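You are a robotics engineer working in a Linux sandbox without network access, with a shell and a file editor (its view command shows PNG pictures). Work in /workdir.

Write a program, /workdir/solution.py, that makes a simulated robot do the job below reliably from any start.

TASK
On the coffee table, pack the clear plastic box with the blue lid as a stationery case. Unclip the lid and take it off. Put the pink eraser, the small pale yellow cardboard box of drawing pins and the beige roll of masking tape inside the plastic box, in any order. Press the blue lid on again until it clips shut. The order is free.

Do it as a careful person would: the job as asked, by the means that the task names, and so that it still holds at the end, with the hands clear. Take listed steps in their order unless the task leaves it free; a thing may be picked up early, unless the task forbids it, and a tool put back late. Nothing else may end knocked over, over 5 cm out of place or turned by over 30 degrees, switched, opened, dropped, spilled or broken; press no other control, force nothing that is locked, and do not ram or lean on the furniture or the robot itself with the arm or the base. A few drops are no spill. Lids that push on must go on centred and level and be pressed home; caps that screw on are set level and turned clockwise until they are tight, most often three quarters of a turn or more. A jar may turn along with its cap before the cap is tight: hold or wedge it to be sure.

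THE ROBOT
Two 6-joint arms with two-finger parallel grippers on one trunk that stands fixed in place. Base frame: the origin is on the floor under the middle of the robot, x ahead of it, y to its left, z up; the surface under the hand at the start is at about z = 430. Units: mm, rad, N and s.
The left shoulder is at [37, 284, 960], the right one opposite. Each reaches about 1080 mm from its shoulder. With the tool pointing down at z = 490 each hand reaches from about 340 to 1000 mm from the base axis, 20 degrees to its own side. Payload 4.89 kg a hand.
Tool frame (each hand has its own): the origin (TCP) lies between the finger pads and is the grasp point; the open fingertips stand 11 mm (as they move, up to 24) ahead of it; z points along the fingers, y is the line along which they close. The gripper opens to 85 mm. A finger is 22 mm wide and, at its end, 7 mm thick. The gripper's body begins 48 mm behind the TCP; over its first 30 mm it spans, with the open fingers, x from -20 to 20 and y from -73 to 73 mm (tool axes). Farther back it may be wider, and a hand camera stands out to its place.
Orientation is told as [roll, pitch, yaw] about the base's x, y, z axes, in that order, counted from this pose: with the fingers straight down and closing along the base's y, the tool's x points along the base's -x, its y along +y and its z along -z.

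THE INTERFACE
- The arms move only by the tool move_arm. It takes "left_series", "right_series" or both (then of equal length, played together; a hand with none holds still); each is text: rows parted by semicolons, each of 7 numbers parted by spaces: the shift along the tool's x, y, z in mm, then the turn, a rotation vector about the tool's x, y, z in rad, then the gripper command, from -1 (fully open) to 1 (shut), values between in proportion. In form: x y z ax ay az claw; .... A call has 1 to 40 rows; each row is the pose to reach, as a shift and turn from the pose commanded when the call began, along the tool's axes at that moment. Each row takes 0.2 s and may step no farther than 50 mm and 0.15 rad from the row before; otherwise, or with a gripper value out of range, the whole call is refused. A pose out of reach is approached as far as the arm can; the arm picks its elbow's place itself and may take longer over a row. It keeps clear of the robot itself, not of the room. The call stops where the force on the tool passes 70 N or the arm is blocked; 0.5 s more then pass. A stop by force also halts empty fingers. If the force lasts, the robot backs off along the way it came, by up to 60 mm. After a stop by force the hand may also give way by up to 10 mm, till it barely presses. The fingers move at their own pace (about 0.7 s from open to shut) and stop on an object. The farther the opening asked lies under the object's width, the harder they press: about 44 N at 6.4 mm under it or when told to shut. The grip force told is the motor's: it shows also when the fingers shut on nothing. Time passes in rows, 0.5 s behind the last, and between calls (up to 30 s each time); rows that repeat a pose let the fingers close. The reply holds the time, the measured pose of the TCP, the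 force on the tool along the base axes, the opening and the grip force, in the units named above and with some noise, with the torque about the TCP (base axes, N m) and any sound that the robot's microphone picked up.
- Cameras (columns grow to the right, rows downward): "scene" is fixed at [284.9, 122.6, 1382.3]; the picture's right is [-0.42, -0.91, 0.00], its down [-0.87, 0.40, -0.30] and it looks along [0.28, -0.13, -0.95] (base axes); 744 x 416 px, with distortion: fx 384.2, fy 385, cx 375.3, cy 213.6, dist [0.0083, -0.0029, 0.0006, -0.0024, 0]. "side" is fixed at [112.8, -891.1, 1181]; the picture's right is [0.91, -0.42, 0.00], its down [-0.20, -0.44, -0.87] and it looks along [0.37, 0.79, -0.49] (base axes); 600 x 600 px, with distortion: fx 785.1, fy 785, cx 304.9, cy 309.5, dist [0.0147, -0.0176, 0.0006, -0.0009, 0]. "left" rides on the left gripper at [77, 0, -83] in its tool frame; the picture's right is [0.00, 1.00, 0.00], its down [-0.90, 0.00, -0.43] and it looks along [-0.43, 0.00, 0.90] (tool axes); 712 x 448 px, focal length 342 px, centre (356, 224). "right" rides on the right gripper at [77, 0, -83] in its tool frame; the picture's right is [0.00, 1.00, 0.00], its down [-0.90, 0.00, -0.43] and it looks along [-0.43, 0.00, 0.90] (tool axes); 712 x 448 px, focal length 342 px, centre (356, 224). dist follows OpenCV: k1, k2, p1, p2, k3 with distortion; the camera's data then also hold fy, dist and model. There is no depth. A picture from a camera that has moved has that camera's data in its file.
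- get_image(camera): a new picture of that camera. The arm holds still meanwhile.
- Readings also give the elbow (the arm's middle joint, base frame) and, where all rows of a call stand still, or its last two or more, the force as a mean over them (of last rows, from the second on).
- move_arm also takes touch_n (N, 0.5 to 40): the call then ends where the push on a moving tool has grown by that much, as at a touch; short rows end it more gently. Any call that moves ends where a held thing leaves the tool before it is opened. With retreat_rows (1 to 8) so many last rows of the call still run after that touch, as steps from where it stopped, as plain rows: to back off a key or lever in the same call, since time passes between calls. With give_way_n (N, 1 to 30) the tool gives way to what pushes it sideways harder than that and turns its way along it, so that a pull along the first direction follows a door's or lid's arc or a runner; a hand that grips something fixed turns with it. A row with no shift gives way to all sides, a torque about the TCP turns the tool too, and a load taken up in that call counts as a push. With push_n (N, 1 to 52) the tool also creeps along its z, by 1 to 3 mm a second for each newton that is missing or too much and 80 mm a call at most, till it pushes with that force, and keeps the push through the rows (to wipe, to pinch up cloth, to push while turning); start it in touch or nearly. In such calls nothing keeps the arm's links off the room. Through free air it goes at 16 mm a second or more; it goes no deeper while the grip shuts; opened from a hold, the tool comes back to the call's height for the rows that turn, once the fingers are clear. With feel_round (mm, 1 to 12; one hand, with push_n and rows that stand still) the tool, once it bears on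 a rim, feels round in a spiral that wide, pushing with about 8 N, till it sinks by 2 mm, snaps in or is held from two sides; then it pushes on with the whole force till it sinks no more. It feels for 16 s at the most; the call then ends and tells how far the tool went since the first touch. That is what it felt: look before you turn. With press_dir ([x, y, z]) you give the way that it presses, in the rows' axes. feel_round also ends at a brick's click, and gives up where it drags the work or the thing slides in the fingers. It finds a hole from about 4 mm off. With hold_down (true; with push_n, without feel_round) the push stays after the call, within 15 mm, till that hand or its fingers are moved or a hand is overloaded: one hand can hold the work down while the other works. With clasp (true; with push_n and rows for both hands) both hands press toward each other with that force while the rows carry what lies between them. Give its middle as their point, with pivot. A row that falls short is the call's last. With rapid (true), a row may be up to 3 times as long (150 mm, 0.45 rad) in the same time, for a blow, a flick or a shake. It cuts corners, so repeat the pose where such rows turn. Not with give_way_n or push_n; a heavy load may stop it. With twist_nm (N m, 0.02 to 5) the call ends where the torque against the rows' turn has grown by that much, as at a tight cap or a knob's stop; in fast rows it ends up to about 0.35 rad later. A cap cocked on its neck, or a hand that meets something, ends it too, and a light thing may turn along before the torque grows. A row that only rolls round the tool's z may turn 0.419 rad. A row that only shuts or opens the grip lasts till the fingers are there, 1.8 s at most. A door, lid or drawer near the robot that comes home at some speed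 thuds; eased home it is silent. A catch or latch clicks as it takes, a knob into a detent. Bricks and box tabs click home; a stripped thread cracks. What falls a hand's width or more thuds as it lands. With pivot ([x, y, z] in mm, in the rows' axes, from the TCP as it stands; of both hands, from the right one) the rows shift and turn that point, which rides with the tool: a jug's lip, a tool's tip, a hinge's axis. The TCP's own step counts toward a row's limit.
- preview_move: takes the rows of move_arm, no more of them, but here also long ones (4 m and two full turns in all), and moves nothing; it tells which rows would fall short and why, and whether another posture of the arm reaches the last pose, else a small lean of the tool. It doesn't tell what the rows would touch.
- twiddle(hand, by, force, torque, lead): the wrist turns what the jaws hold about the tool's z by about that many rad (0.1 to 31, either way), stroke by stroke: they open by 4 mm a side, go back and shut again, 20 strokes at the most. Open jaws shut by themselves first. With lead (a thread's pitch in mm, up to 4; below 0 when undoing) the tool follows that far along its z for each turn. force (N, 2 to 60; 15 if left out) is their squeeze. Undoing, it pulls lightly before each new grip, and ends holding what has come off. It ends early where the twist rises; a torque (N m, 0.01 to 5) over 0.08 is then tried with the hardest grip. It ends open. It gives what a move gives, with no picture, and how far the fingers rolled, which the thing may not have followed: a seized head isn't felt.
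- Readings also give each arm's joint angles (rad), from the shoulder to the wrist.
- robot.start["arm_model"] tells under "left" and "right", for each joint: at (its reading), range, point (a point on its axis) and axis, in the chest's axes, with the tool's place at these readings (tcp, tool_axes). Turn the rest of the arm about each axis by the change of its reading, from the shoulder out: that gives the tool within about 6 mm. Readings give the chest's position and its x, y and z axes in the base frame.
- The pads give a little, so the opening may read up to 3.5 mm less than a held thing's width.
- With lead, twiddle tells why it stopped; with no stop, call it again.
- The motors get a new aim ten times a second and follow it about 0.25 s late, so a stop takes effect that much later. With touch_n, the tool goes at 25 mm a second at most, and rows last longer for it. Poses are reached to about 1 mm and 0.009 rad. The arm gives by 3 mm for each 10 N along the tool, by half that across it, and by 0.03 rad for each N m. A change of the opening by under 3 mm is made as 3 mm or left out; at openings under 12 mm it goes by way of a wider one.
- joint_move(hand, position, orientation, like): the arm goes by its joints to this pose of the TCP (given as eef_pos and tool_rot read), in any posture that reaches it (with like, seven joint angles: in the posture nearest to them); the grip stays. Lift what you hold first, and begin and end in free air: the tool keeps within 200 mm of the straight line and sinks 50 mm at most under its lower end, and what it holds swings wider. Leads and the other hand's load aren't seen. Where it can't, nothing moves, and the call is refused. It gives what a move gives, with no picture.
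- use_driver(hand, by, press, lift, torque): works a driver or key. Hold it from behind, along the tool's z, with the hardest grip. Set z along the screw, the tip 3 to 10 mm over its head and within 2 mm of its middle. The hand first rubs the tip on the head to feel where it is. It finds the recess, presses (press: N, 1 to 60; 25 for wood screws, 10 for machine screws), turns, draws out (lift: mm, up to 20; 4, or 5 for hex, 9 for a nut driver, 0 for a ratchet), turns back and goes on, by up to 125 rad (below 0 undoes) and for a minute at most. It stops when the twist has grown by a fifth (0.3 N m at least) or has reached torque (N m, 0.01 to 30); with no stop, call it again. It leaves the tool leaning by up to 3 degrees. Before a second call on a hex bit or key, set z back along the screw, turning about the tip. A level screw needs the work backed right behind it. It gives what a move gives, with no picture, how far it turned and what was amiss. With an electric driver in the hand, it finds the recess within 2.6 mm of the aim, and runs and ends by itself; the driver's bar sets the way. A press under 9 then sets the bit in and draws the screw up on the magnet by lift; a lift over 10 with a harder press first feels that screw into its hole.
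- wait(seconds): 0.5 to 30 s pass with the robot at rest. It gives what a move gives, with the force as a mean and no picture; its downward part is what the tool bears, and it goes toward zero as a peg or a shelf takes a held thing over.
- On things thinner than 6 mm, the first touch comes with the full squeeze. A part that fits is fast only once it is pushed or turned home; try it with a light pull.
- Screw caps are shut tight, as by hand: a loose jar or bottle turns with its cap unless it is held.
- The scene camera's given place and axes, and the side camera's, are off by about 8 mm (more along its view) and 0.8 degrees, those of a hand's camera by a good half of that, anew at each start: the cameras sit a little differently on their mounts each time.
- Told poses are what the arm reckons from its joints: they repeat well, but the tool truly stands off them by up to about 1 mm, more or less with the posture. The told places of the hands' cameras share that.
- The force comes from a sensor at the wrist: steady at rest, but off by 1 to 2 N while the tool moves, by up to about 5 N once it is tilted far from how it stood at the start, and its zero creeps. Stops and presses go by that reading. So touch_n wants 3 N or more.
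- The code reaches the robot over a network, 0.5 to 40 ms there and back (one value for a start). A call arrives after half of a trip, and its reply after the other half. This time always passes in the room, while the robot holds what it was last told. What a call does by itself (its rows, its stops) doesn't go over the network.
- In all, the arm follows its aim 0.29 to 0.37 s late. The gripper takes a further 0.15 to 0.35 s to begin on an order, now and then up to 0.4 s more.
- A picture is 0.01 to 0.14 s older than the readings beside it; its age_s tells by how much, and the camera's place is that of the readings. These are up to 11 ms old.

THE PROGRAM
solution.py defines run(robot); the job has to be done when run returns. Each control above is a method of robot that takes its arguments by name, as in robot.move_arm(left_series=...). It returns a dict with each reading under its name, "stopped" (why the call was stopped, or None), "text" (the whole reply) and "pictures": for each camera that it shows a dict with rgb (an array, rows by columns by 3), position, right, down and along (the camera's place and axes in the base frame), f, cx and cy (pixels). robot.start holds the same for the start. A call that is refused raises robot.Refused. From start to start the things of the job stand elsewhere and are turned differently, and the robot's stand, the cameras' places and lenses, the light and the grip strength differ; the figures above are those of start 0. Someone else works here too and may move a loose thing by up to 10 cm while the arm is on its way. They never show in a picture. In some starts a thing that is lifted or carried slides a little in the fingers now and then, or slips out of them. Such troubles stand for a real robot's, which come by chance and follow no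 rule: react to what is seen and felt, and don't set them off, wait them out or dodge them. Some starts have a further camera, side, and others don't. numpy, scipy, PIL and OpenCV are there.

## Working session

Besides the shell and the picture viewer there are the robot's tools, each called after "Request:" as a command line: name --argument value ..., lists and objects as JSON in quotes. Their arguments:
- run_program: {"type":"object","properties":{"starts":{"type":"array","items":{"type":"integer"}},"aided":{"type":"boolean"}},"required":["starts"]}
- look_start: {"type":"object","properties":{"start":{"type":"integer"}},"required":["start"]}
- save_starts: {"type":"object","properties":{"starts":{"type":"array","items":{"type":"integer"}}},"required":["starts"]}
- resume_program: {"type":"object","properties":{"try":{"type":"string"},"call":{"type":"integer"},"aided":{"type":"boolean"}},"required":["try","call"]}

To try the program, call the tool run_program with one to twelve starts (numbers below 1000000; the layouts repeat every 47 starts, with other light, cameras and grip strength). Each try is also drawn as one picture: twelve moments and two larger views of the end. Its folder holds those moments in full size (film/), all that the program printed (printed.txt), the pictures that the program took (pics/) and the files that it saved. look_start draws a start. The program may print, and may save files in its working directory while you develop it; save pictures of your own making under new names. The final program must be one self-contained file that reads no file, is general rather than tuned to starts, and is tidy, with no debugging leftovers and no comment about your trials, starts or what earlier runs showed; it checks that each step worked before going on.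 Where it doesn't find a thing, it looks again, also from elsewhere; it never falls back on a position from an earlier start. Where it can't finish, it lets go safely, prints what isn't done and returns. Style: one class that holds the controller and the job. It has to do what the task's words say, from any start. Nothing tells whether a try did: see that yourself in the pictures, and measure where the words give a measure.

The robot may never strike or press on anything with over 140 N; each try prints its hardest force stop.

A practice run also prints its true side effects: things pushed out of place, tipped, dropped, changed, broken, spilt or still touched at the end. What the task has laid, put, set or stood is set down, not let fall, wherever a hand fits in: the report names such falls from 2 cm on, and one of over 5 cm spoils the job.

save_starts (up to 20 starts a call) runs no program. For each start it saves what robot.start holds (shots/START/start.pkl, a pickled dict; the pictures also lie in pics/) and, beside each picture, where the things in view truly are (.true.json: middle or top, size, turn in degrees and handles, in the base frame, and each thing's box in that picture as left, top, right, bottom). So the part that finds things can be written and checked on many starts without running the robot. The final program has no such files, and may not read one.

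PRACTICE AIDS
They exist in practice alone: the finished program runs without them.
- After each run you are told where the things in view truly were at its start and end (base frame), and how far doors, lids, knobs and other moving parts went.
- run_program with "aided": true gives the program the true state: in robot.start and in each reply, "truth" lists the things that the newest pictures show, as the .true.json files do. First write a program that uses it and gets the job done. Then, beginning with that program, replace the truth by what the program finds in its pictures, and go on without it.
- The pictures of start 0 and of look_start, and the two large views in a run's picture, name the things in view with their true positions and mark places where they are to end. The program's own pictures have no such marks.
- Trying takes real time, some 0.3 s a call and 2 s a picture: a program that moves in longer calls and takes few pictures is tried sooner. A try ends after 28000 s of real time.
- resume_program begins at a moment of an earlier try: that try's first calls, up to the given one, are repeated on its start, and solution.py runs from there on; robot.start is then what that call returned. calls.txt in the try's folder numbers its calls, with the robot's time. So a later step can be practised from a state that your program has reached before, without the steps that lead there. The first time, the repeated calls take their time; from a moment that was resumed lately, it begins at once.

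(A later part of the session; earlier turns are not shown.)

View /workdir/v/m.png

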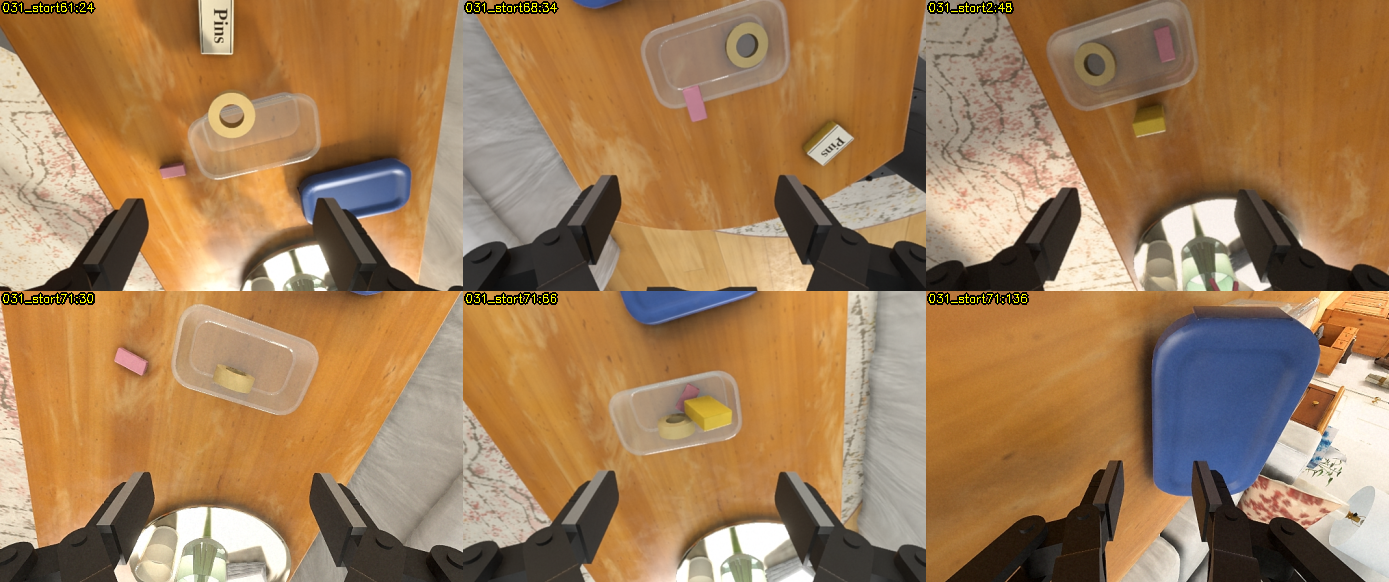

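```bash
cd /workdir && ls && cat build.sh && wc -l src/* && cat src/a_head.py src/b_geom.py src/c_move.py
```

```text
build.sh
col.py
crop.py
dev
ds.py
ed.py
hull.py
k1.py
kin.py
lay.py
lg.sh
mk.sh
mont.py
moved.py
pics
runs
sheet.py
shots
solution.py
src
src_v1
src_v2
src_v3
start0
tab.py
top.py
v
#!/bin/bash
# no arguments: the final program; else the class plus the given dev files
cd /workdir
cat src/[a-g]_*.py "${@:-src/h_run.py}" > solution.py
python -c "import ast;ast.parse(open('solution.py').read())"
   72 src/a_head.py
  187 src/b_geom.py
  141 src/c_move.py
  290 src/d_see.py
  176 src/e_look.py
  204 src/f_plan.py
  410 src/g_job.py
    4 src/h_run.py
 1484 total
"""Packs the eraser, the drawing pins and the masking tape into the clip box and shuts it.

Lengths are in mm, forces in N. A pose is a 4 x 4 matrix in the base frame. Box and lid have
their x along the long side and their origin in the middle of their top.
"""
import collections
import contextlib
import itertools

import cv2
import numpy as np
from scipy.optimize import least_squares
from scipy.spatial.distance import cdist
from scipy.spatial.transform import Rotation

HANDS = ("left", "right")
CAMERAS = ("scene", *HANDS)
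OTHER = {"left": "right", "right": "left"}
UP = np.array([0.0, 0.0, 1.0])
TABLE = 430.0
ERASER, PINS, TAPE, BOX, LID = "eraser", "box of pins", "masking tape", "box", "lid"
SMALL_THINGS = (TAPE, ERASER, PINS)      # in the order of packing
SIZE = {ERASER: (40.0, 20.0, 11.0), PINS: (60.0, 40.0, 20.0), TAPE: (52.0, 52.0, 18.0),
        BOX: (162.0, 90.0, 61.0), LID: (170.0, 98.0, 27.0)}
BOX_TOP = TABLE + SIZE[BOX][2]
BOX_FLOOR = TABLE + 4.0
BOX_END = 70.0           # from the middle of the box's floor to its end wall
LID_OVER_BOX = 7.0       # top of the clipped lid over the box's rim
LID_RIM = 42.8           # from the lid's middle to the middle of its raised long rim
LID_END_RIM = 78.8
LID_TAB = 83.5
LID_RECESS = 4.0
RIM_WIDTH = 12.0
TAB_WIDTH = 3.0
ON_EDGE = 60.0           # lean in degrees at which an overturned lid is taken, and stood on its edge
TAPE_WALL = 13.5
BOX_WAIST = 78.5         # width of the box where it is held
SLOT = {TAPE: (-14.0, 0.0), ERASER: (48.0, -0.35), PINS: (14.5, 0.0)}   # along the box; the hand's lean
TIP_HEIGHT = {TAPE: 4.0, ERASER: 3.0, PINS: 8.0}      # of the fingertips over the foot of a held thing
LOOK_PAST = 100.0         # the held lid is this far aside while the box is looked at
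OPEN = 85.0
PINCH_OPENING = 40.0
SQUEEZE = 3.0
CARRY_HEIGHTS = (BOX_TOP + 14.0, TABLE + 40.0)      # of a held thing's foot: near the box and elsewhere
TRAVEL_HEIGHT = 580.0
MOST_MOVED = 100.0       # how far someone else may have moved a thing
TRAY_RADIUS = 166.0
HAND_BULGES = [(x, y, z) for x, zs in ((-58, (-80, -120)), (65, (-85,)), (100, (-95, -115)))      # plug and camera
               for y in (-25, 25) for z in zs]
FOREARM_END = 72.0       # how far the forearm stands out beyond the wrist's first axis
MOST_PRESS = 52.0
TRIES = 8

# A colour is log(G/R), doubled, and log(B/G), both less those of the wood, and a tolerance.
WOOD = (-0.37, -0.66)
PINK, WHITE, YELLOW = (0.06, 0.76, 0.35), (0.7, 0.6, 0.28), (0.4, -0.4, 0.35)
WOODEN = (0.0, 0.0, 0.35)
BEIGE, BLUE, MILKY = (0.54, 0.32, 0.25), (1.38, 1.14, 1.0), (0.44, 0.54, 0.38)
Look = collections.namedtuple("Look", "size colour top_only", defaults=[False])
LOOKS = {ERASER: [Look(SIZE[ERASER], PINK), Look((40.0, 11.0, 20.0), PINK)],      # the usual way up first
         PINS: [Look(SIZE[PINS], WHITE, True), Look(SIZE[PINS], YELLOW), Look((60.0, 20.0, 40.0), YELLOW)],
         TAPE: [Look(SIZE[TAPE], BEIGE, True), Look((52.0, 18.0, 52.0), BEIGE)],
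         BOX: [Look(SIZE[BOX], MILKY)], LID: [Look(SIZE[LID], BLUE)]}
SAMPLES = 96             # points round an outline
SLIDING = np.array([15.0, 15.0, 0.0, 0.0, 0.0, 0.3])      # how far a guess may be off, in mm and rad
ZOOMING = np.array([15.0, 15.0, 15.0, 0.0, 0.0, 0.3])     # the same for a camera whose seat is not yet known
MOUNT_SLACK = np.array([1.5, 1.5, 3.0, 0.003, 0.003, 0.003])
TUMBLING = np.array([20.0, 20.0, 25.0, 0.4, 0.4, 0.3])
LID_TILTS = [(0, 0, 0), *((x, 0, 0) for x in (-65, -35, 35, 65)), (0, -22, 0), (0, 22, 0)]
IN_PINCH = np.array([8.0, 1.0, 2.0, 0.02, 0.2, 0.02])
SURE, LIKELY = 0.58, 0.4      # the fit asked for anywhere, and where a thing is expected
MAP_MIDDLE, MAP_REACH, MAP_CELL = np.array([750.0, 0.0, TABLE]), 800.0, 4.0


class StepFailed(Exception):
    """A step did not work out; it may be tried again."""


class StationeryPacker:
    """Controller and job."""

    def __init__(self, robot):
        self.robot = robot
        self.reading = robot.start
        self.aim = {hand: self.tool(hand) for hand in HANDS}
        self.opening = {hand: OPEN for hand in HANDS}
        self.load = {hand: None for hand in HANDS}
        self.mount = {hand: np.zeros(6) for hand in HANDS}
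        self.place = {}
        self.look = {name: looks[0] for name, looks in LOOKS.items()}
        self.packed = set()
        self.tray = None
        self.table = None
        self.calibrated = False
        self.clipped = True
        self.width = {hand: 0.0 for hand in HANDS}
        self.lost = set(SIZE)
        self.blocked = []
        self.tried = []
        self.grasp = {}
        self.shifted = np.eye(4)
        self.rest = {hand: self.downward((420.0, side * 420.0, 750.0), np.pi) for hand, side in zip(HANDS, (1, -1))}
        self.resting_arm = {hand: self.beads(self.links(hand, self.rest[hand])) for hand in HANDS}

    # ------------------------------------------------------------------ poses

    @staticmethod
    def pose(position=(0, 0, 0), turn=(0, 0, 0)):
        pose = np.eye(4)
        pose[:3, :3] = cv2.Rodrigues(np.array(turn, float))[0]
        pose[:3, 3] = position
        return pose

    @classmethod
    def flat(cls, x, y, z, yaw):
        return cls.pose((x, y, z), (0, 0, yaw))

    @classmethod
    def downward(cls, position, yaw=0.0):
        """Fingers straight down, the camera on the side that the yaw points to."""
        return cls.pose(position, (0, 0, yaw)) @ np.diag([1.0, -1.0, -1.0, 1.0])

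    @classmethod
    def raised(cls, pose, height):
        return cls.pose(UP * height) @ pose

    @classmethod
    def backed(cls, pose, distance):
        return pose @ cls.pose(-UP * distance)

    @staticmethod
    def apply(pose, points):
        return np.asarray(points, float) @ pose[:3, :3].T + pose[:3, 3]

    @staticmethod
    def yaw(pose):
        return np.arctan2(pose[1, 0], pose[0, 0])

    @staticmethod
    def apart(a, b):
        """Distance and angle between two poses."""
        cosine = (np.trace(a[:3, :3].T @ b[:3, :3]) - 1) / 2
        return np.linalg.norm(a[:3, 3] - b[:3, 3]), np.arccos(np.clip(cosine, -1, 1))

    @staticmethod
    def fingertip(opening):
        """How far the fingertips stand ahead of the TCP."""
        return np.interp(opening, [0, 20, 40, 55, 70, 85], [23.8, 24.1, 22.4, 19.9, 16.2, 11.0])

    # ------------------------------------------------------------------ arm model

    def wrist(self, hand, position, direction):
        """Wrist centre, the arm plane's forward and normal directions, and joint 5's axis."""
        side = 1.0 if hand == "right" else -1.0
        centre = position - 242.0 * direction
        offset = centre[:2] - (60.0, -420.0 * side)
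        pan = np.arctan2(offset[1], offset[0]) - side * np.arcsin(min(1.0, 134.0 / np.hypot(*offset)))
        forward = np.array([np.cos(pan), np.sin(pan), 0.0])
        normal = np.array([-forward[1], forward[0], 0.0])
        axis = np.cross(direction, normal)
        return centre, forward, normal, axis / np.linalg.norm(axis)

    def roll(self, hand, pose):
        """The angle of the last joint."""
        axis = self.wrist(hand, pose[:3, 3], pose[:3, 2])[3]
        return np.arctan2(axis @ pose[:3, 1], -axis @ pose[:3, 0])

    def links(self, hand, pose):
        """The arm as capsules (start, end, radius), or None where the pose is out of reach."""
        side = 1.0 if hand == "right" else -1.0
        upper, fore = 425.0, 392.0
        shoulder = np.array([60.0, -420.0 * side, 960.0])
        centre, forward, normal, axis = self.wrist(hand, pose[:3, 3], pose[:3, 2])
        inner = centre - 100.0 * axis
        out, up = (inner - shoulder) @ forward, inner[2] - shoulder[2]
        span = np.hypot(out, up)
        if not 230.0 < span < upper + fore - 8.0 or abs(self.roll(hand, pose)) > 2.99:
            return None
        bend = np.arccos((span ** 2 - upper ** 2 - fore ** 2) / (2 * upper * fore))
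        lift = np.arctan2(out, up) - np.arctan2(fore * np.sin(bend), upper + fore * np.cos(bend))
        if lift > 1.92 or lift + bend + np.arctan2(axis[2], axis @ forward) > 4.7:
            return None
        elbow = shoulder + upper * (np.sin(lift) * forward + np.cos(lift) * UP) + 7.0 * side * normal
        outer = inner - 127.0 * side * normal
        camera = self.apply(pose, (77.0, 0.0, -90.0))
        palm = self.apply(pose, (0.0, 0.0, -85.0))
        return [(elbow, outer, 45.0), (outer - 25.0 * side * normal, inner, 45.0),
                (inner - 20.0 * axis, centre, 43.0), (centre - 20.0 * pose[:3, 2], palm, 43.0),
                (camera, palm, 25.0), (palm, pose[:3, 3], 35.0)]

    @staticmethod
    def beads(links):
        """Points along the links, and their radii."""
        share = np.linspace(0, 1, 6)[:, None]
        return np.vstack([a + share * (b - a) for a, b, _ in links]), np.repeat([link[2] for link in links], 6)

    def arm_room(self, hand, pose):
        """Room from the arm to the table, the trunk, the flowers and the resting other arm; -inf out of reach."""
        links = self.links(hand, pose)
        if links is None:
            return -np.inf
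        points, radii = self.beads(links)
        other_points, other_radii = self.resting_arm[OTHER[hand]]
        room = (cdist(points, other_points) - other_radii).min(axis=1) - 25.0
        room = np.minimum(room, points[:, 0] - np.interp(points[:, 2], [620, 740], [110, 170]))
        if self.tray is not None:
            spread = np.interp(points[:, 2] - TABLE, [90, 130, 190, 370], [150, 95, 95, 158])
            beside = np.linalg.norm(points[:, :2] - self.tray, axis=1) - spread
            room = np.minimum(room, np.maximum(beside, points[:, 2] - TABLE - 495))
        return float(min(np.min(room - radii), links[0][1][2] - FOREARM_END - TABLE))

    def room_along(self, hand, poses):
        return min(self.arm_room(hand, pose) for pose in poses)

    def room_to_work(self, hand, pose):
        """The arm's room at the pose and on the way from it up to the height of travel."""
        stops = [pose, self.backed(pose, 45.0)]
        return self.room_along(hand, stops + [self.raised(stop, max(0.0, TRAVEL_HEIGHT - stop[2, 3])) for stop in stops])

    def finger(self, opening):
        """Points round the finger on the side of the tool's y, with its links."""
        half = opening / 2
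        sections = [(0, 11, half, half + 8), (18, 11, half, half + 10), (30, 14, half, half + 16),
                    (40, 19, half, half + 27), (48, 19, half, half + 32), (62, 20, min(half, 30), max(half + 32, 62))]
        return np.array([(i * x, y, self.fingertip(opening) - back)
                         for back, x, *ys in sections for i in (-1, 0, 1) for y in ys])

    def gripper_room(self, pose, opening, ignore=()):
        """Room from the gripper to the things, and from its bulges to the table."""
        finger = self.finger(opening)
        palm = [(x, 0.0, self.fingertip(opening) - 62) for x in (-20, 20)]
        points = self.apply(pose, np.vstack([finger, finger * (1, -1, 1), palm, HAND_BULGES]))
        return min(self.room_for(points, ignore), self.apply(pose, HAND_BULGES)[:, 2].min() - TABLE - 5.0)

    @staticmethod
    def beside(name, size, points):
        """How far points, given in the thing's frame, lie outside its footprint."""
        length, width, _ = size
        radius = 26.0 if name in (BOX, LID) or length == width else 0.0
        over = np.abs(points[..., :2]) - (length / 2 - radius, width / 2 - radius)
        return np.linalg.norm(np.maximum(over, 0), axis=-1) + np.minimum(over.max(axis=-1), 0) - radius

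    def distance(self, name, place, points):
        """Least distance from the points to a thing at that place, or to the space under it."""
        size, local = self.look[name].size, self.apply(np.linalg.inv(place), points)
        above = local[:, 2] if place[2, 2] > 0 else -local[:, 2] - size[2]
        return np.maximum(self.beside(name, size, local), above).min()

    def room_for(self, points, ignore=()):
        """Least distance from the points to the things on the table."""
        absent = (*ignore, *self.packed, *self.lost, *self.load.values())
        rooms = [self.distance(name, place, points) for name, place in self.place.items() if name not in absent]
        if self.tray is not None:
            beside = np.linalg.norm(points[:, :2] - self.tray, axis=1) - TRAY_RADIUS
            rooms.append(np.maximum(beside, points[:, 2] - TABLE - 23.0).min())
        return min(rooms, default=np.inf)

    def is_round(self, name):
        return name == TAPE and self.look[TAPE].size == SIZE[TAPE]

    # ------------------------------------------------------------------ motion

    def tool(self, hand):
        """The measured pose of the TCP."""
        turn = Rotation.from_euler("xyz", self.reading[hand + "_tool_rot"]).as_rotvec()
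        return self.pose(self.reading[hand + "_eef_pos"], turn) @ np.diag([-1.0, 1.0, -1.0, 1.0])

    def force(self, hand):
        return np.array(self.reading[hand + "_wrist_force"], float)

    def gap(self, hand):
        return self.reading[hand + "_finger_gap"]

    def note(self, reply):
        """Keeps the readings; the lid's clips are heard when they let go and when they take."""
        self.reading = reply
        for line in reply["text"].splitlines():
            if line.startswith("heard") and ("pop" in line or "snap" in line):
                self.clipped = line.rfind("snap") > line.rfind("pop")

    def play(self, hand, poses, opening=None, loaded=False, **options):
        """Sends the poses as rows; False where the arm was stopped on the way.

        With loaded, the tool is expected to stand off its aim because it pushes or pulls.
        """
        if opening is not None:
            self.opening[hand] = float(np.clip(opening, 0, OPEN))
        claw = 1 - 2 * self.opening[hand] / OPEN
        poses = list(poses)
        while poses:
            origin = self.aim[hand]
            batch = list(itertools.takewhile(lambda pose: self.apart(origin, pose)[1] < 2.0, poses[:40]))
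            poses = poses[len(batch):]
            rows = []
            for pose in batch:
                step = np.linalg.inv(origin) @ pose
                row = (*step[:3, 3], *Rotation.from_matrix(step[:3, :3]).as_rotvec(), claw)
                rows.append(" ".join(f"{value:.4f}" for value in row))
            self.note(self.robot.move_arm(**{hand + "_series": "; ".join(rows)}, **options))
            distance, angle = self.apart(self.tool(hand), batch[-1])
            astray = not loaded and (distance > 2.0 or angle > 0.02)
            self.aim[hand] = self.tool(hand) if self.reading["stopped"] or astray else batch[-1]
            if self.reading["stopped"] or (astray and (distance > 30 or angle > 0.12)):
                return False
        return True

    def straight(self, start, goal, step):
        """Poses on the straight way from start to goal."""
        distance, angle = self.apart(start, goal)
        count = max(1, int(np.ceil(max(distance / step, angle / min(0.13, step / 150)))))
        turn = Rotation.from_matrix(goal[:3, :3] @ start[:3, :3].T).as_rotvec()
        poses = []
        for share in np.linspace(0, 1, count + 1)[1:]:
            pose = self.pose(turn=turn * share) @ start
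            pose[:3, 3] = start[:3, 3] + share * (goal[:3, 3] - start[:3, 3])
            poses.append(pose)
        return poses

    def line(self, hand, *goals, step=30.0, **options):
        poses = [self.aim[hand]]
        for goal in goals:
            poses += self.straight(poses[-1], goal, step)
        return self.play(hand, poses[1:], **options)

    def guarded(self, hand, goal, touch=4.0, step=5.0):
        """Moves slowly till the goal or a touch; returns the distance that is left."""
        self.line(hand, goal, step=step, touch_n=touch)
        return self.apart(self.tool(hand), goal)[0] if self.reading["stopped"] else 0.0

    def back_off(self, hand, distance):
        """Draws the hand back along its fingers; beyond the first 45 mm only where the arm has room."""
        goal = self.backed(self.tool(hand), distance)
        self.line(hand, goal if self.arm_room(hand, goal) > 0 else self.backed(self.tool(hand), 45.0), step=15.0)

    def straighten(self, hand):
        """Points the fingers straight down, a little higher up, which frees an arm that leans too far."""
        goal = self.downward(self.tool(hand)[:3, 3] + 30.0 * UP, self.yaw(self.tool(hand)))
        if self.arm_room(hand, goal) > 0:
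            self.line(hand, goal)

    def sweep(self, hand, start, goal, step):
        """Poses from start to goal that turn the last joint the way round that it can go."""
        rolls = self.roll(hand, start), self.roll(hand, goal)
        tilt = np.arccos(np.clip(start[:3, 2] @ goal[:3, 2], -1, 1))
        count = max(1, int(max(self.apart(start, goal)[0] / step, abs(rolls[1] - rolls[0]) / 0.13, tilt / 0.1)))
        while True:
            poses = [start]
            for share in np.linspace(0, 1, count + 1)[1:]:
                position = start[:3, 3] + share * (goal[:3, 3] - start[:3, 3])
                z = start[:3, 2] + share * (goal[:3, 2] - start[:3, 2])
                z /= np.linalg.norm(z)
                x = -self.wrist(hand, position, z)[3]
                pose = self.pose(position)
                pose[:3, :3] = np.column_stack([x, np.cross(z, x), z])
                poses.append(pose @ self.pose(turn=UP * (rolls[0] + share * (rolls[1] - rolls[0]))))
            steps = np.array([self.apart(a, b) for a, b in zip(poses, poses[1:])])
            excess = max(steps[:, 0].max() / step, steps[:, 1].max() / 0.14)
            if excess <= 1:
                return poses[1:]
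            count = max(count + 1, int(count * excess))

    def route(self, hand, first, last, step):
        """The most direct way that keeps the arm clear of the flowers and the other arm."""
        wanted = min(20.0, self.arm_room(hand, first) - 3, self.arm_room(hand, last) - 3)
        best, best_room = None, -np.inf
        for pull in (0, 30, 60, 130, 220):
            stops = [first, last]
            if pull:
                away = np.append(np.array([300.0, 0.0]) - (first[:2, 3] + last[:2, 3]) / 2, 0)
                detour = self.pose(pull * away / np.linalg.norm(away))
                stops[1:1] = [pose for pose in (detour @ first, detour @ last) if self.links(hand, pose)]
            way = [pose for a, b in zip(stops, stops[1:]) for pose in self.sweep(hand, a, b, step)]
            room = self.room_along(hand, way)
            if best is None or room > best_room:
                best, best_room = way, room
            if room >= wanted:
                break
        return best

    def travel(self, hand, goal, opening=None):
        """Takes an empty hand to the goal, over the things on the table."""
        start, step = self.aim[hand], 48.0
        distance, angle = self.apart(start, goal)
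        height = 0.0 if distance < 40 and angle < 0.5 else TRAVEL_HEIGHT
        first, last = (self.raised(pose, max(0.0, height - pose[2, 3])) for pose in (start, goal))
        way = self.straight(start, first, step) + self.route(hand, first, last, step) + self.straight(last, goal, step)
        if not self.play(hand, way, opening):
            raise StepFailed(f"the {hand} arm was stopped on its way")

    def park(self, hand):
        """Takes the hand out of the other's way."""
        if self.apart(self.aim[hand], self.rest[hand])[0] > 20:
            self.travel(hand, self.rest[hand])

    def take_turn(self, hand):
        if self.load[OTHER[hand]] is None:
            self.park(OTHER[hand])

    def set_jaws(self, hand, opening):
        self.play(hand, [self.aim[hand]] * 3, opening)
```

```bash
cd /workdir && cat src/d_see.py
```

```text
    # ------------------------------------------------------------------ pictures

    def view_of(self, camera, picture):
        """A picture as tints relative to the table's wood, with its camera; the fingers are blanked."""
        lens = np.array([[picture["f"], 0, picture["cx"] - 0.5],
                         [0, picture.get("fy", picture["f"]), picture["cy"] - 0.5], [0, 0, 1]])
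        rgb = cv2.undistort(picture["rgb"], lens, np.array(picture.get("dist", np.zeros(5)), float))
        chroma = np.diff(np.log(cv2.GaussianBlur(np.float32(rgb), (0, 0), 0.7) + 8), axis=2)
        wood = chroma[(chroma[..., 0] < -0.2) & (chroma[..., 1] < -0.45) & (rgb[..., 0] > 70)]
        tint = np.float32((chroma - (np.median(wood, axis=0) if len(wood) > 5000 else WOOD)) * (2, 1))
        told = self.pose(picture["position"])
        axes = np.column_stack([picture[axis] for axis in ("right", "down", "along")])
        told[:3, :3] = Rotation.from_matrix(axes).as_matrix()
        grey = cv2.GaussianBlur(np.float32(rgb).mean(axis=2), (0, 0), 0.7) + 8
        ink = np.float32(grey < 0.62 * cv2.morphologyEx(grey, cv2.MORPH_CLOSE, np.ones((9, 9))))
        view = {"camera": camera, "told": told, "lens": lens, "tint": tint, "ink": ink}
        if camera in HANDS:
            for side in (-1, 1):
                finger = self.finger(self.gap(camera)) * (1, side, 1)
                self.blank(view, self.apply(self.tool(camera), finger), 7 if self.mount[camera].any() else 20)
        return view

    def shoot(self, camera):
        """A new picture, taken once the arms have come to rest."""
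        self.note(self.robot.wait(seconds=0.5))
        return self.view_of(camera, self.robot.get_image(camera=camera)["pictures"][camera])

    def camera_pose(self, view):
        mount = self.mount.get(view["camera"], np.zeros(6))
        return view["told"] @ self.pose(mount[:3], mount[3:])

    def project(self, view, points):
        local = self.apply(np.linalg.inv(self.camera_pose(view)), points) @ view["lens"].T
        return local[..., :2] / np.maximum(local[..., 2:], 5.0)

    def blank(self, view, corners, margin):
        """Marks what lies behind a convex body as not seen."""
        hull = np.int32(cv2.convexHull(np.float32(self.project(view, corners))))
        mask = cv2.fillConvexPoly(np.zeros(view["tint"].shape[:2], np.uint8), hull, 1)
        view["tint"][cv2.polylines(mask, [hull], True, 1, 2 * margin) > 0] = np.nan

    @staticmethod
    def sample(view, pixels, layer="tint"):
        return cv2.remap(view[layer], np.float32(pixels), None, cv2.INTER_LINEAR, borderValue=(np.nan,) * 2)

    @staticmethod
    def unlikeness(tint, colour):
        """How far the tints lie from the colour, in its tolerances."""
        return np.linalg.norm(tint - colour[:2], axis=-1) / colour[2]

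    def likeness(self, tint, colour):
        return np.exp(-self.unlikeness(tint, colour) ** 2)

    @staticmethod
    def grid(centre, reach, cell):
        """A level square of points round the centre."""
        steps = np.arange(-(reach // cell), reach // cell + 1) * cell
        return np.stack(np.broadcast_arrays(steps[None, :], steps[:, None], 0.0), axis=-1) + centre

    # ------------------------------------------------------------------ finding things

    @staticmethod
    def ring(length, width, radius, z):
        """Points round a level rectangle with rounded corners."""
        angles = np.radians(np.add.outer([0, 90, 180, 270], np.linspace(0, 90, 9))).ravel()
        corners = np.repeat([(1, 1), (-1, 1), (-1, -1), (1, -1)], 9, axis=0) * (length / 2 - radius, width / 2 - radius)
        return np.column_stack([corners + radius * np.column_stack([np.cos(angles), np.sin(angles)]), np.full(36, z)])

    def shape(self, name, look):
        """The convex parts whose outlines make up the thing's edge in a picture."""
        length, width, height = look.size
        if name == LID:
            body = [self.ring(length - 2 * inset, width - 2 * inset, 30 - inset, -depth)
                    for inset, depth in ((4.5, 0), (1.3, 1.3), (0, 4.5), (0, 16.5))]
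            return [np.vstack(body), self.ring(length, 52, 0.1, -height)]
        if name == BOX:
            return [np.vstack([self.ring(160.2, 89.6, 25.5, z) for z in (0, -4)]), self.ring(143.4, 72.2, 22.6, -57.6)]
        if name == TAPE and length != width:
            return [np.vstack([self.ring(length, length, length / 2, y)[:, [0, 2, 1]] - (0, 0, length / 2)
                               for y in (-width / 2, width / 2)])]
        radius = length / 2 if name == TAPE else 0.5
        return [np.vstack([self.ring(length, width, radius, z) for z in ((0,) if look.top_only else (0, -height))])]

    def edges(self, view, name, look, place, reach):
        """Pairs points of the thing's outline with the edges of its colour nearby in the picture.

        Returns the points in the thing's frame, the edges' pixels and normals, and the share in view.
        """
        parts = self.shape(name, look)
        corners, part = np.vstack(parts), np.repeat(range(len(parts)), [len(points) for points in parts])
        pixels = self.project(view, self.apply(place, corners))
        a = cv2.convexHull(np.float32(pixels), returnPoints=False).ravel()
        b = np.roll(a, -1)
        way = np.append(0, np.cumsum(np.linalg.norm(corners[b] - corners[a], axis=1) * (part[a] == part[b])))
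        index, share = np.divmod(np.interp((np.arange(SAMPLES) + 0.5) / SAMPLES * way[-1], way, range(len(way))), 1)
        a, b = a[index.astype(int)], b[index.astype(int)]
        points = corners[a] + share[:, None] * (corners[b] - corners[a])
        normals = (pixels[b] - pixels[a])[:, ::-1] * (1, -1)
        normals /= np.linalg.norm(normals, axis=1, keepdims=True) + 1e-9
        pixels = self.project(view, self.apply(place, points))
        steps = np.arange(-round(reach) - 2, round(reach) + 3)
        unlike = self.unlikeness(self.sample(view, pixels[:, None] + steps[:, None] * normals[:, None]), look.colour)
        inner, outer = unlike[:, :-4], unlike[:, 4:]
        weight = np.exp(-inner ** 2) if look.top_only else (inner < 1.4) * (1 - np.exp(-outer ** 2))
        rise = np.nan_to_num(unlike[:, 2:] - unlike[:, :-2])
        strength = np.nan_to_num(rise[:, 1:-1] * weight)
        peak = strength.argmax(axis=1) + 1
        before, top, after = (rise[np.arange(SAMPLES), peak + shift] for shift in (-1, 0, 1))
        offset = steps[peak + 1] + np.clip((after - before) / np.maximum(4 * top - 2 * (before + after), 1e-6), -1, 1)
        seen = np.isfinite(unlike[:, len(steps) // 2 - 2:len(steps) // 2 + 3]).all(axis=1)
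        found = seen & (strength.max(axis=1) > 0.17)
        return points[found], (pixels + offset[:, None] * normals)[found], normals[found], seen.mean()

    def misfit(self, views, place, edges):
        """How many pixels the outline's points lie off their edges."""
        return np.concatenate([np.sum((self.project(view, self.apply(place, points)) - pixels) * normals, axis=1)
                               for view, (points, pixels, normals, _) in zip(views, edges)])

    @staticmethod
    def solve(misfits, x, tolerance):
        """Least squares in which far-off edges count little; x counts in units of its slack."""
        def residuals(x):
            off = misfits(x) / tolerance
            return np.append(tolerance * np.sign(off) * np.sqrt(np.log1p(off ** 2)), x)
        return least_squares(residuals, x, max_nfev=8).x

    def fit(self, views, name, look, guess, slack, hidden, frame=None):
        """Fits the thing's outline to the pictures; returns how well it fits, from 0 to 1, and the place.

        The slack tells how far the guess may be off along and about the axes of the frame, and
        hidden what share of the outline may be out of sight.
        """
        frame = self.pose(guess[:3, 3]) if frame is None else frame
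        scale = views[0]["lens"][0, 0] / np.linalg.norm(guess[:3, 3] - views[0]["told"][:3, 3])
        local = np.linalg.inv(frame) @ guess

        def moved(x):
            return frame @ self.pose(x[:3] * slack[:3], x[3:] * slack[3:]) @ local

        x = np.zeros(6)
        for reach in np.array([0.6, 0.4, 0.2, 0.1, 0.0]) * slack[0] * scale + 3:
            edges = [self.edges(view, name, look, moved(x), reach) for view in views]
            if max(len(found[0]) for found in edges) < SAMPLES / 6:
                return 0.0, guess
            x = self.solve(lambda x: self.misfit(views, moved(x), edges), x, reach / 3)
        misfit = self.misfit(views, moved(x), edges)
        misfit -= np.clip(np.median(misfit), -1.0, 1.0)
        in_sight = sum(max(found[3], 1 - hidden) for found in edges)
        return np.sum(np.exp(-(misfit / (1.2 + 0.3 * scale)) ** 2)) / SAMPLES / in_sight, moved(x)

    def zones(self, name, look, yaw):
        """A level grid round a thing at the origin, and which of its points lie on the thing and round it."""
        length, width, _ = look.size
        points = self.grid((0, 0, 0), 0.7 * length + 12, self.cell(look))
        beside = self.beside(name, look.size, self.apply(self.flat(0, 0, 0, -yaw), points))
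        inside = (beside < 0) & (beside > (-TAPE_WALL if length == width else -np.inf))
        return points, inside, ~inside & (beside < 12)

    @staticmethod
    def cell(look):
        return 2.0 + look.size[0] / 50

    def guesses(self, view, name, look, centre, reach):
        """Level places round the centre where a patch of the thing's colour and shape shows."""
        length, width, _ = look.size
        points = self.grid(centre, reach + length / 2, self.cell(look))
        colour = np.float32(np.nan_to_num(self.likeness(self.sample(view, self.project(view, points)), look.colour)))
        yaws = [0.0] if length == width else np.radians(np.arange(0, 180, 12))
        scores = []
        for yaw in yaws:
            _, inside, around = self.zones(name, look, yaw)
            scores.append(cv2.filter2D(colour, -1, np.float32(inside / inside.sum() - around / around.sum())))
        best, found = np.max(scores, axis=0), []
        for _ in range(4):
            peak = np.unravel_index(best.argmax(), best.shape)
            if best[peak] > 0.1:
                found.append(self.flat(*points[peak], yaws[np.argmax([score[peak] for score in scores])]))
            best[np.linalg.norm(points - points[peak], axis=-1) < 0.8 * length] = 0
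        return found

    def support_under(self, place):
        """The height of what a small thing rests on at that place."""
        for name, height in ((BOX, BOX_FLOOR), (LID, TABLE + SIZE[LID][2] - LID_RECESS)):
            if name in self.place and name not in self.lost and not self.clipped and name not in self.load.values():
                if self.beside(name, SIZE[name], self.apply(np.linalg.inv(self.place[name]), place[:3, 3])) < -8:
                    return height
        return TABLE

    def at_height(self, view, place, height):
        """The level place at that height that lies on the same line of sight."""
        eye = self.camera_pose(view)[:3, 3]
        return self.flat(*eye + (place[:3, 3] - eye) * (height - eye[2]) / (place[2, 3] - eye[2]), self.yaw(place))

    def plausible(self, view, name, look, place, on_wood):
        """Whether the thing's colour fills its outline, and it lies off the tray with wood round it."""
        points, inside, around = self.zones(name, look, 0.0)
        tint = self.sample(view, self.project(view, self.apply(place, points)))
        inner, outer = (tint[zone & np.isfinite(tint[..., 0])] for zone in (inside, around))
        if not len(inner) or not len(outer) or self.likeness(inner, look.colour).mean() < 0.35:
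            return False
        if self.tray is not None and np.linalg.norm(place[:2, 3] - self.tray) < TRAY_RADIUS - 15:
            return False
        return not on_wood or self.support_under(place) > TABLE or self.likeness(outer, WOODEN).mean() > 0.2

    def sightings(self, view, name, look, near):
        """Yields how well and where the picture shows the thing, for each spot that is good enough."""
        eye = self.camera_pose(view)
        middle = eye[:3, 3] + eye[:3, 2] * (TABLE - eye[2, 3]) / min(eye[2, 2], -0.3)
        centre, reach = (middle, min(700.0, 1.2 * (eye[2, 3] - TABLE))) if near is None else (near, 125.0)
        known = [self.place[name]] if near is not None and look is self.look[name] and name not in self.lost else []
        top = TABLE + look.size[2]
        if name == LID:
            top = known[0][2, 3] if known else BOX_TOP + LID_OVER_BOX
        tilted = known and known[0][2, 2] < 0.99
        unseated = view["camera"] in HANDS and not self.mount[view["camera"]].any()
        slack = ZOOMING if unseated and name == LID and self.clipped else SLIDING
        for guess in known + ([] if tilted else self.guesses(view, name, look, np.append(centre[:2], top), reach)):
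            expected = any(guess is place for place in known)
            start = guess
            if name in SMALL_THINGS:
                start = self.at_height(view, guess, self.support_under(guess) + look.size[2])
            score, place = self.fit([view], name, look, start, slack, 0.55 if expected else 0.15)
            least = LIKELY if expected and self.apart(guess, place)[0] < 10 else SURE
            if score > least and self.plausible(view, name, look, place, not expected):
                yield score, place

    def shows_pins_in_box(self, view):
        """The white top of the pins is lost against the box's floor, but its print and its yellow sides are not."""
        pixels = self.project(view, self.apply(self.place[BOX], self.grid((0, 0, -37), BOX_END, 1.0)[35:-35]))
        tint = self.sample(view, pixels)
        ink = self.sample(view, pixels, "ink")[self.unlikeness(tint, WHITE) < 1.2]
        return ink.sum() > 100 or np.sum(self.unlikeness(tint, YELLOW) < 0.8) > 200

    def calibrate(self, views):
        """Fits the hand cameras' seats and the lid's place to pictures of the lid from all round."""
        guess, look = self.place[LID], LOOKS[LID][0]

        def adopt(x):
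            self.mount = dict(zip(HANDS, x[3:].reshape(2, 6) * MOUNT_SLACK))
            return guess @ self.flat(*x[:2] * SLIDING[:2], 0, x[2] * SLIDING[5])

        x = np.zeros(15)
        for reach in (30, 16, 8, 4, 3):
            edges = [self.edges(view, LID, look, adopt(x), reach) for view in views]
            x = self.solve(lambda x: self.misfit(views, adopt(x), edges), x, reach / 3)
        self.put(LID, adopt(x))
        if sum(np.sum(np.abs(self.misfit([view], self.place[LID], [found])) < 2) < 0.6 * SAMPLES * found[3]
               for view, found in zip(views, edges)) > 0.3 * len(views):
            self.mount = {hand: np.zeros(6) for hand in HANDS}
            raise StepFailed("the pictures of the lid do not agree")

    def wood_votes(self, views, height):
        """A level grid at that height, how many pictures show wood at each point and how many show it at all."""
        points = self.grid(MAP_MIDDLE + UP * height, MAP_REACH, MAP_CELL)
        wood = np.array([self.likeness(self.sample(view, self.project(view, points)), WOODEN) for view in views])
        return points, np.sum(wood > 0.3, axis=0), np.isfinite(wood).sum(axis=0)

    def find_tray(self, views):
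        """The tray with the flowers is a round hole in the wood."""
        points, wood, seen = self.wood_votes(views, 20.0)
        beyond = np.linalg.norm(self.grid((0, 0, 0), TRAY_RADIUS + 20, MAP_CELL), axis=-1) - TRAY_RADIUS

        def mean(values, low, high):
            zone = (low < beyond) & (beyond < high)
            return cv2.filter2D(np.float32(values), -1, np.float32(zone / zone.sum()), borderType=cv2.BORDER_CONSTANT)

        sign = np.where(wood, 0.5, -0.5) * (seen > 0)
        score = mean(sign, 0, 20) - mean(sign, -20, 0) - mean(wood > 0, -np.inf, -20)
        if score.max() > 0.28:
            self.tray = points[np.unravel_index(score.argmax(), score.shape)][:2]

    def find_table(self, views):
        """Maps how far each point of the wood round the box lies from its edge."""
        _, wood, seen = self.wood_votes(views, 0.0)
        wood = cv2.morphologyEx(np.uint8(wood > 0.6 * seen), cv2.MORPH_OPEN, np.ones((3, 3)))
        table = np.zeros_like(wood)
        contours = cv2.findContours(wood, cv2.RETR_EXTERNAL, cv2.CHAIN_APPROX_SIMPLE)[0]
        cv2.drawContours(table, [max(contours, key=cv2.contourArea)], 0, 1, cv2.FILLED)
        cv2.fillConvexPoly(table, cv2.convexHull(self.cells(self.apply(self.place[BOX], self.outline(BOX, 45.0)))), 1)
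        self.table = MAP_CELL * cv2.distanceTransform(table, cv2.DIST_L2, 5)

    @staticmethod
    def cells(points):
        return np.int32(np.clip(points[:, :2] - MAP_MIDDLE[:2] + MAP_REACH, 0, 2 * MAP_REACH) / MAP_CELL + 0.5)

    def edge_room(self, points):
        """Least distance from the points to the table's edge."""
        columns, rows = self.cells(points).T
        return self.table[rows, columns].min()
```

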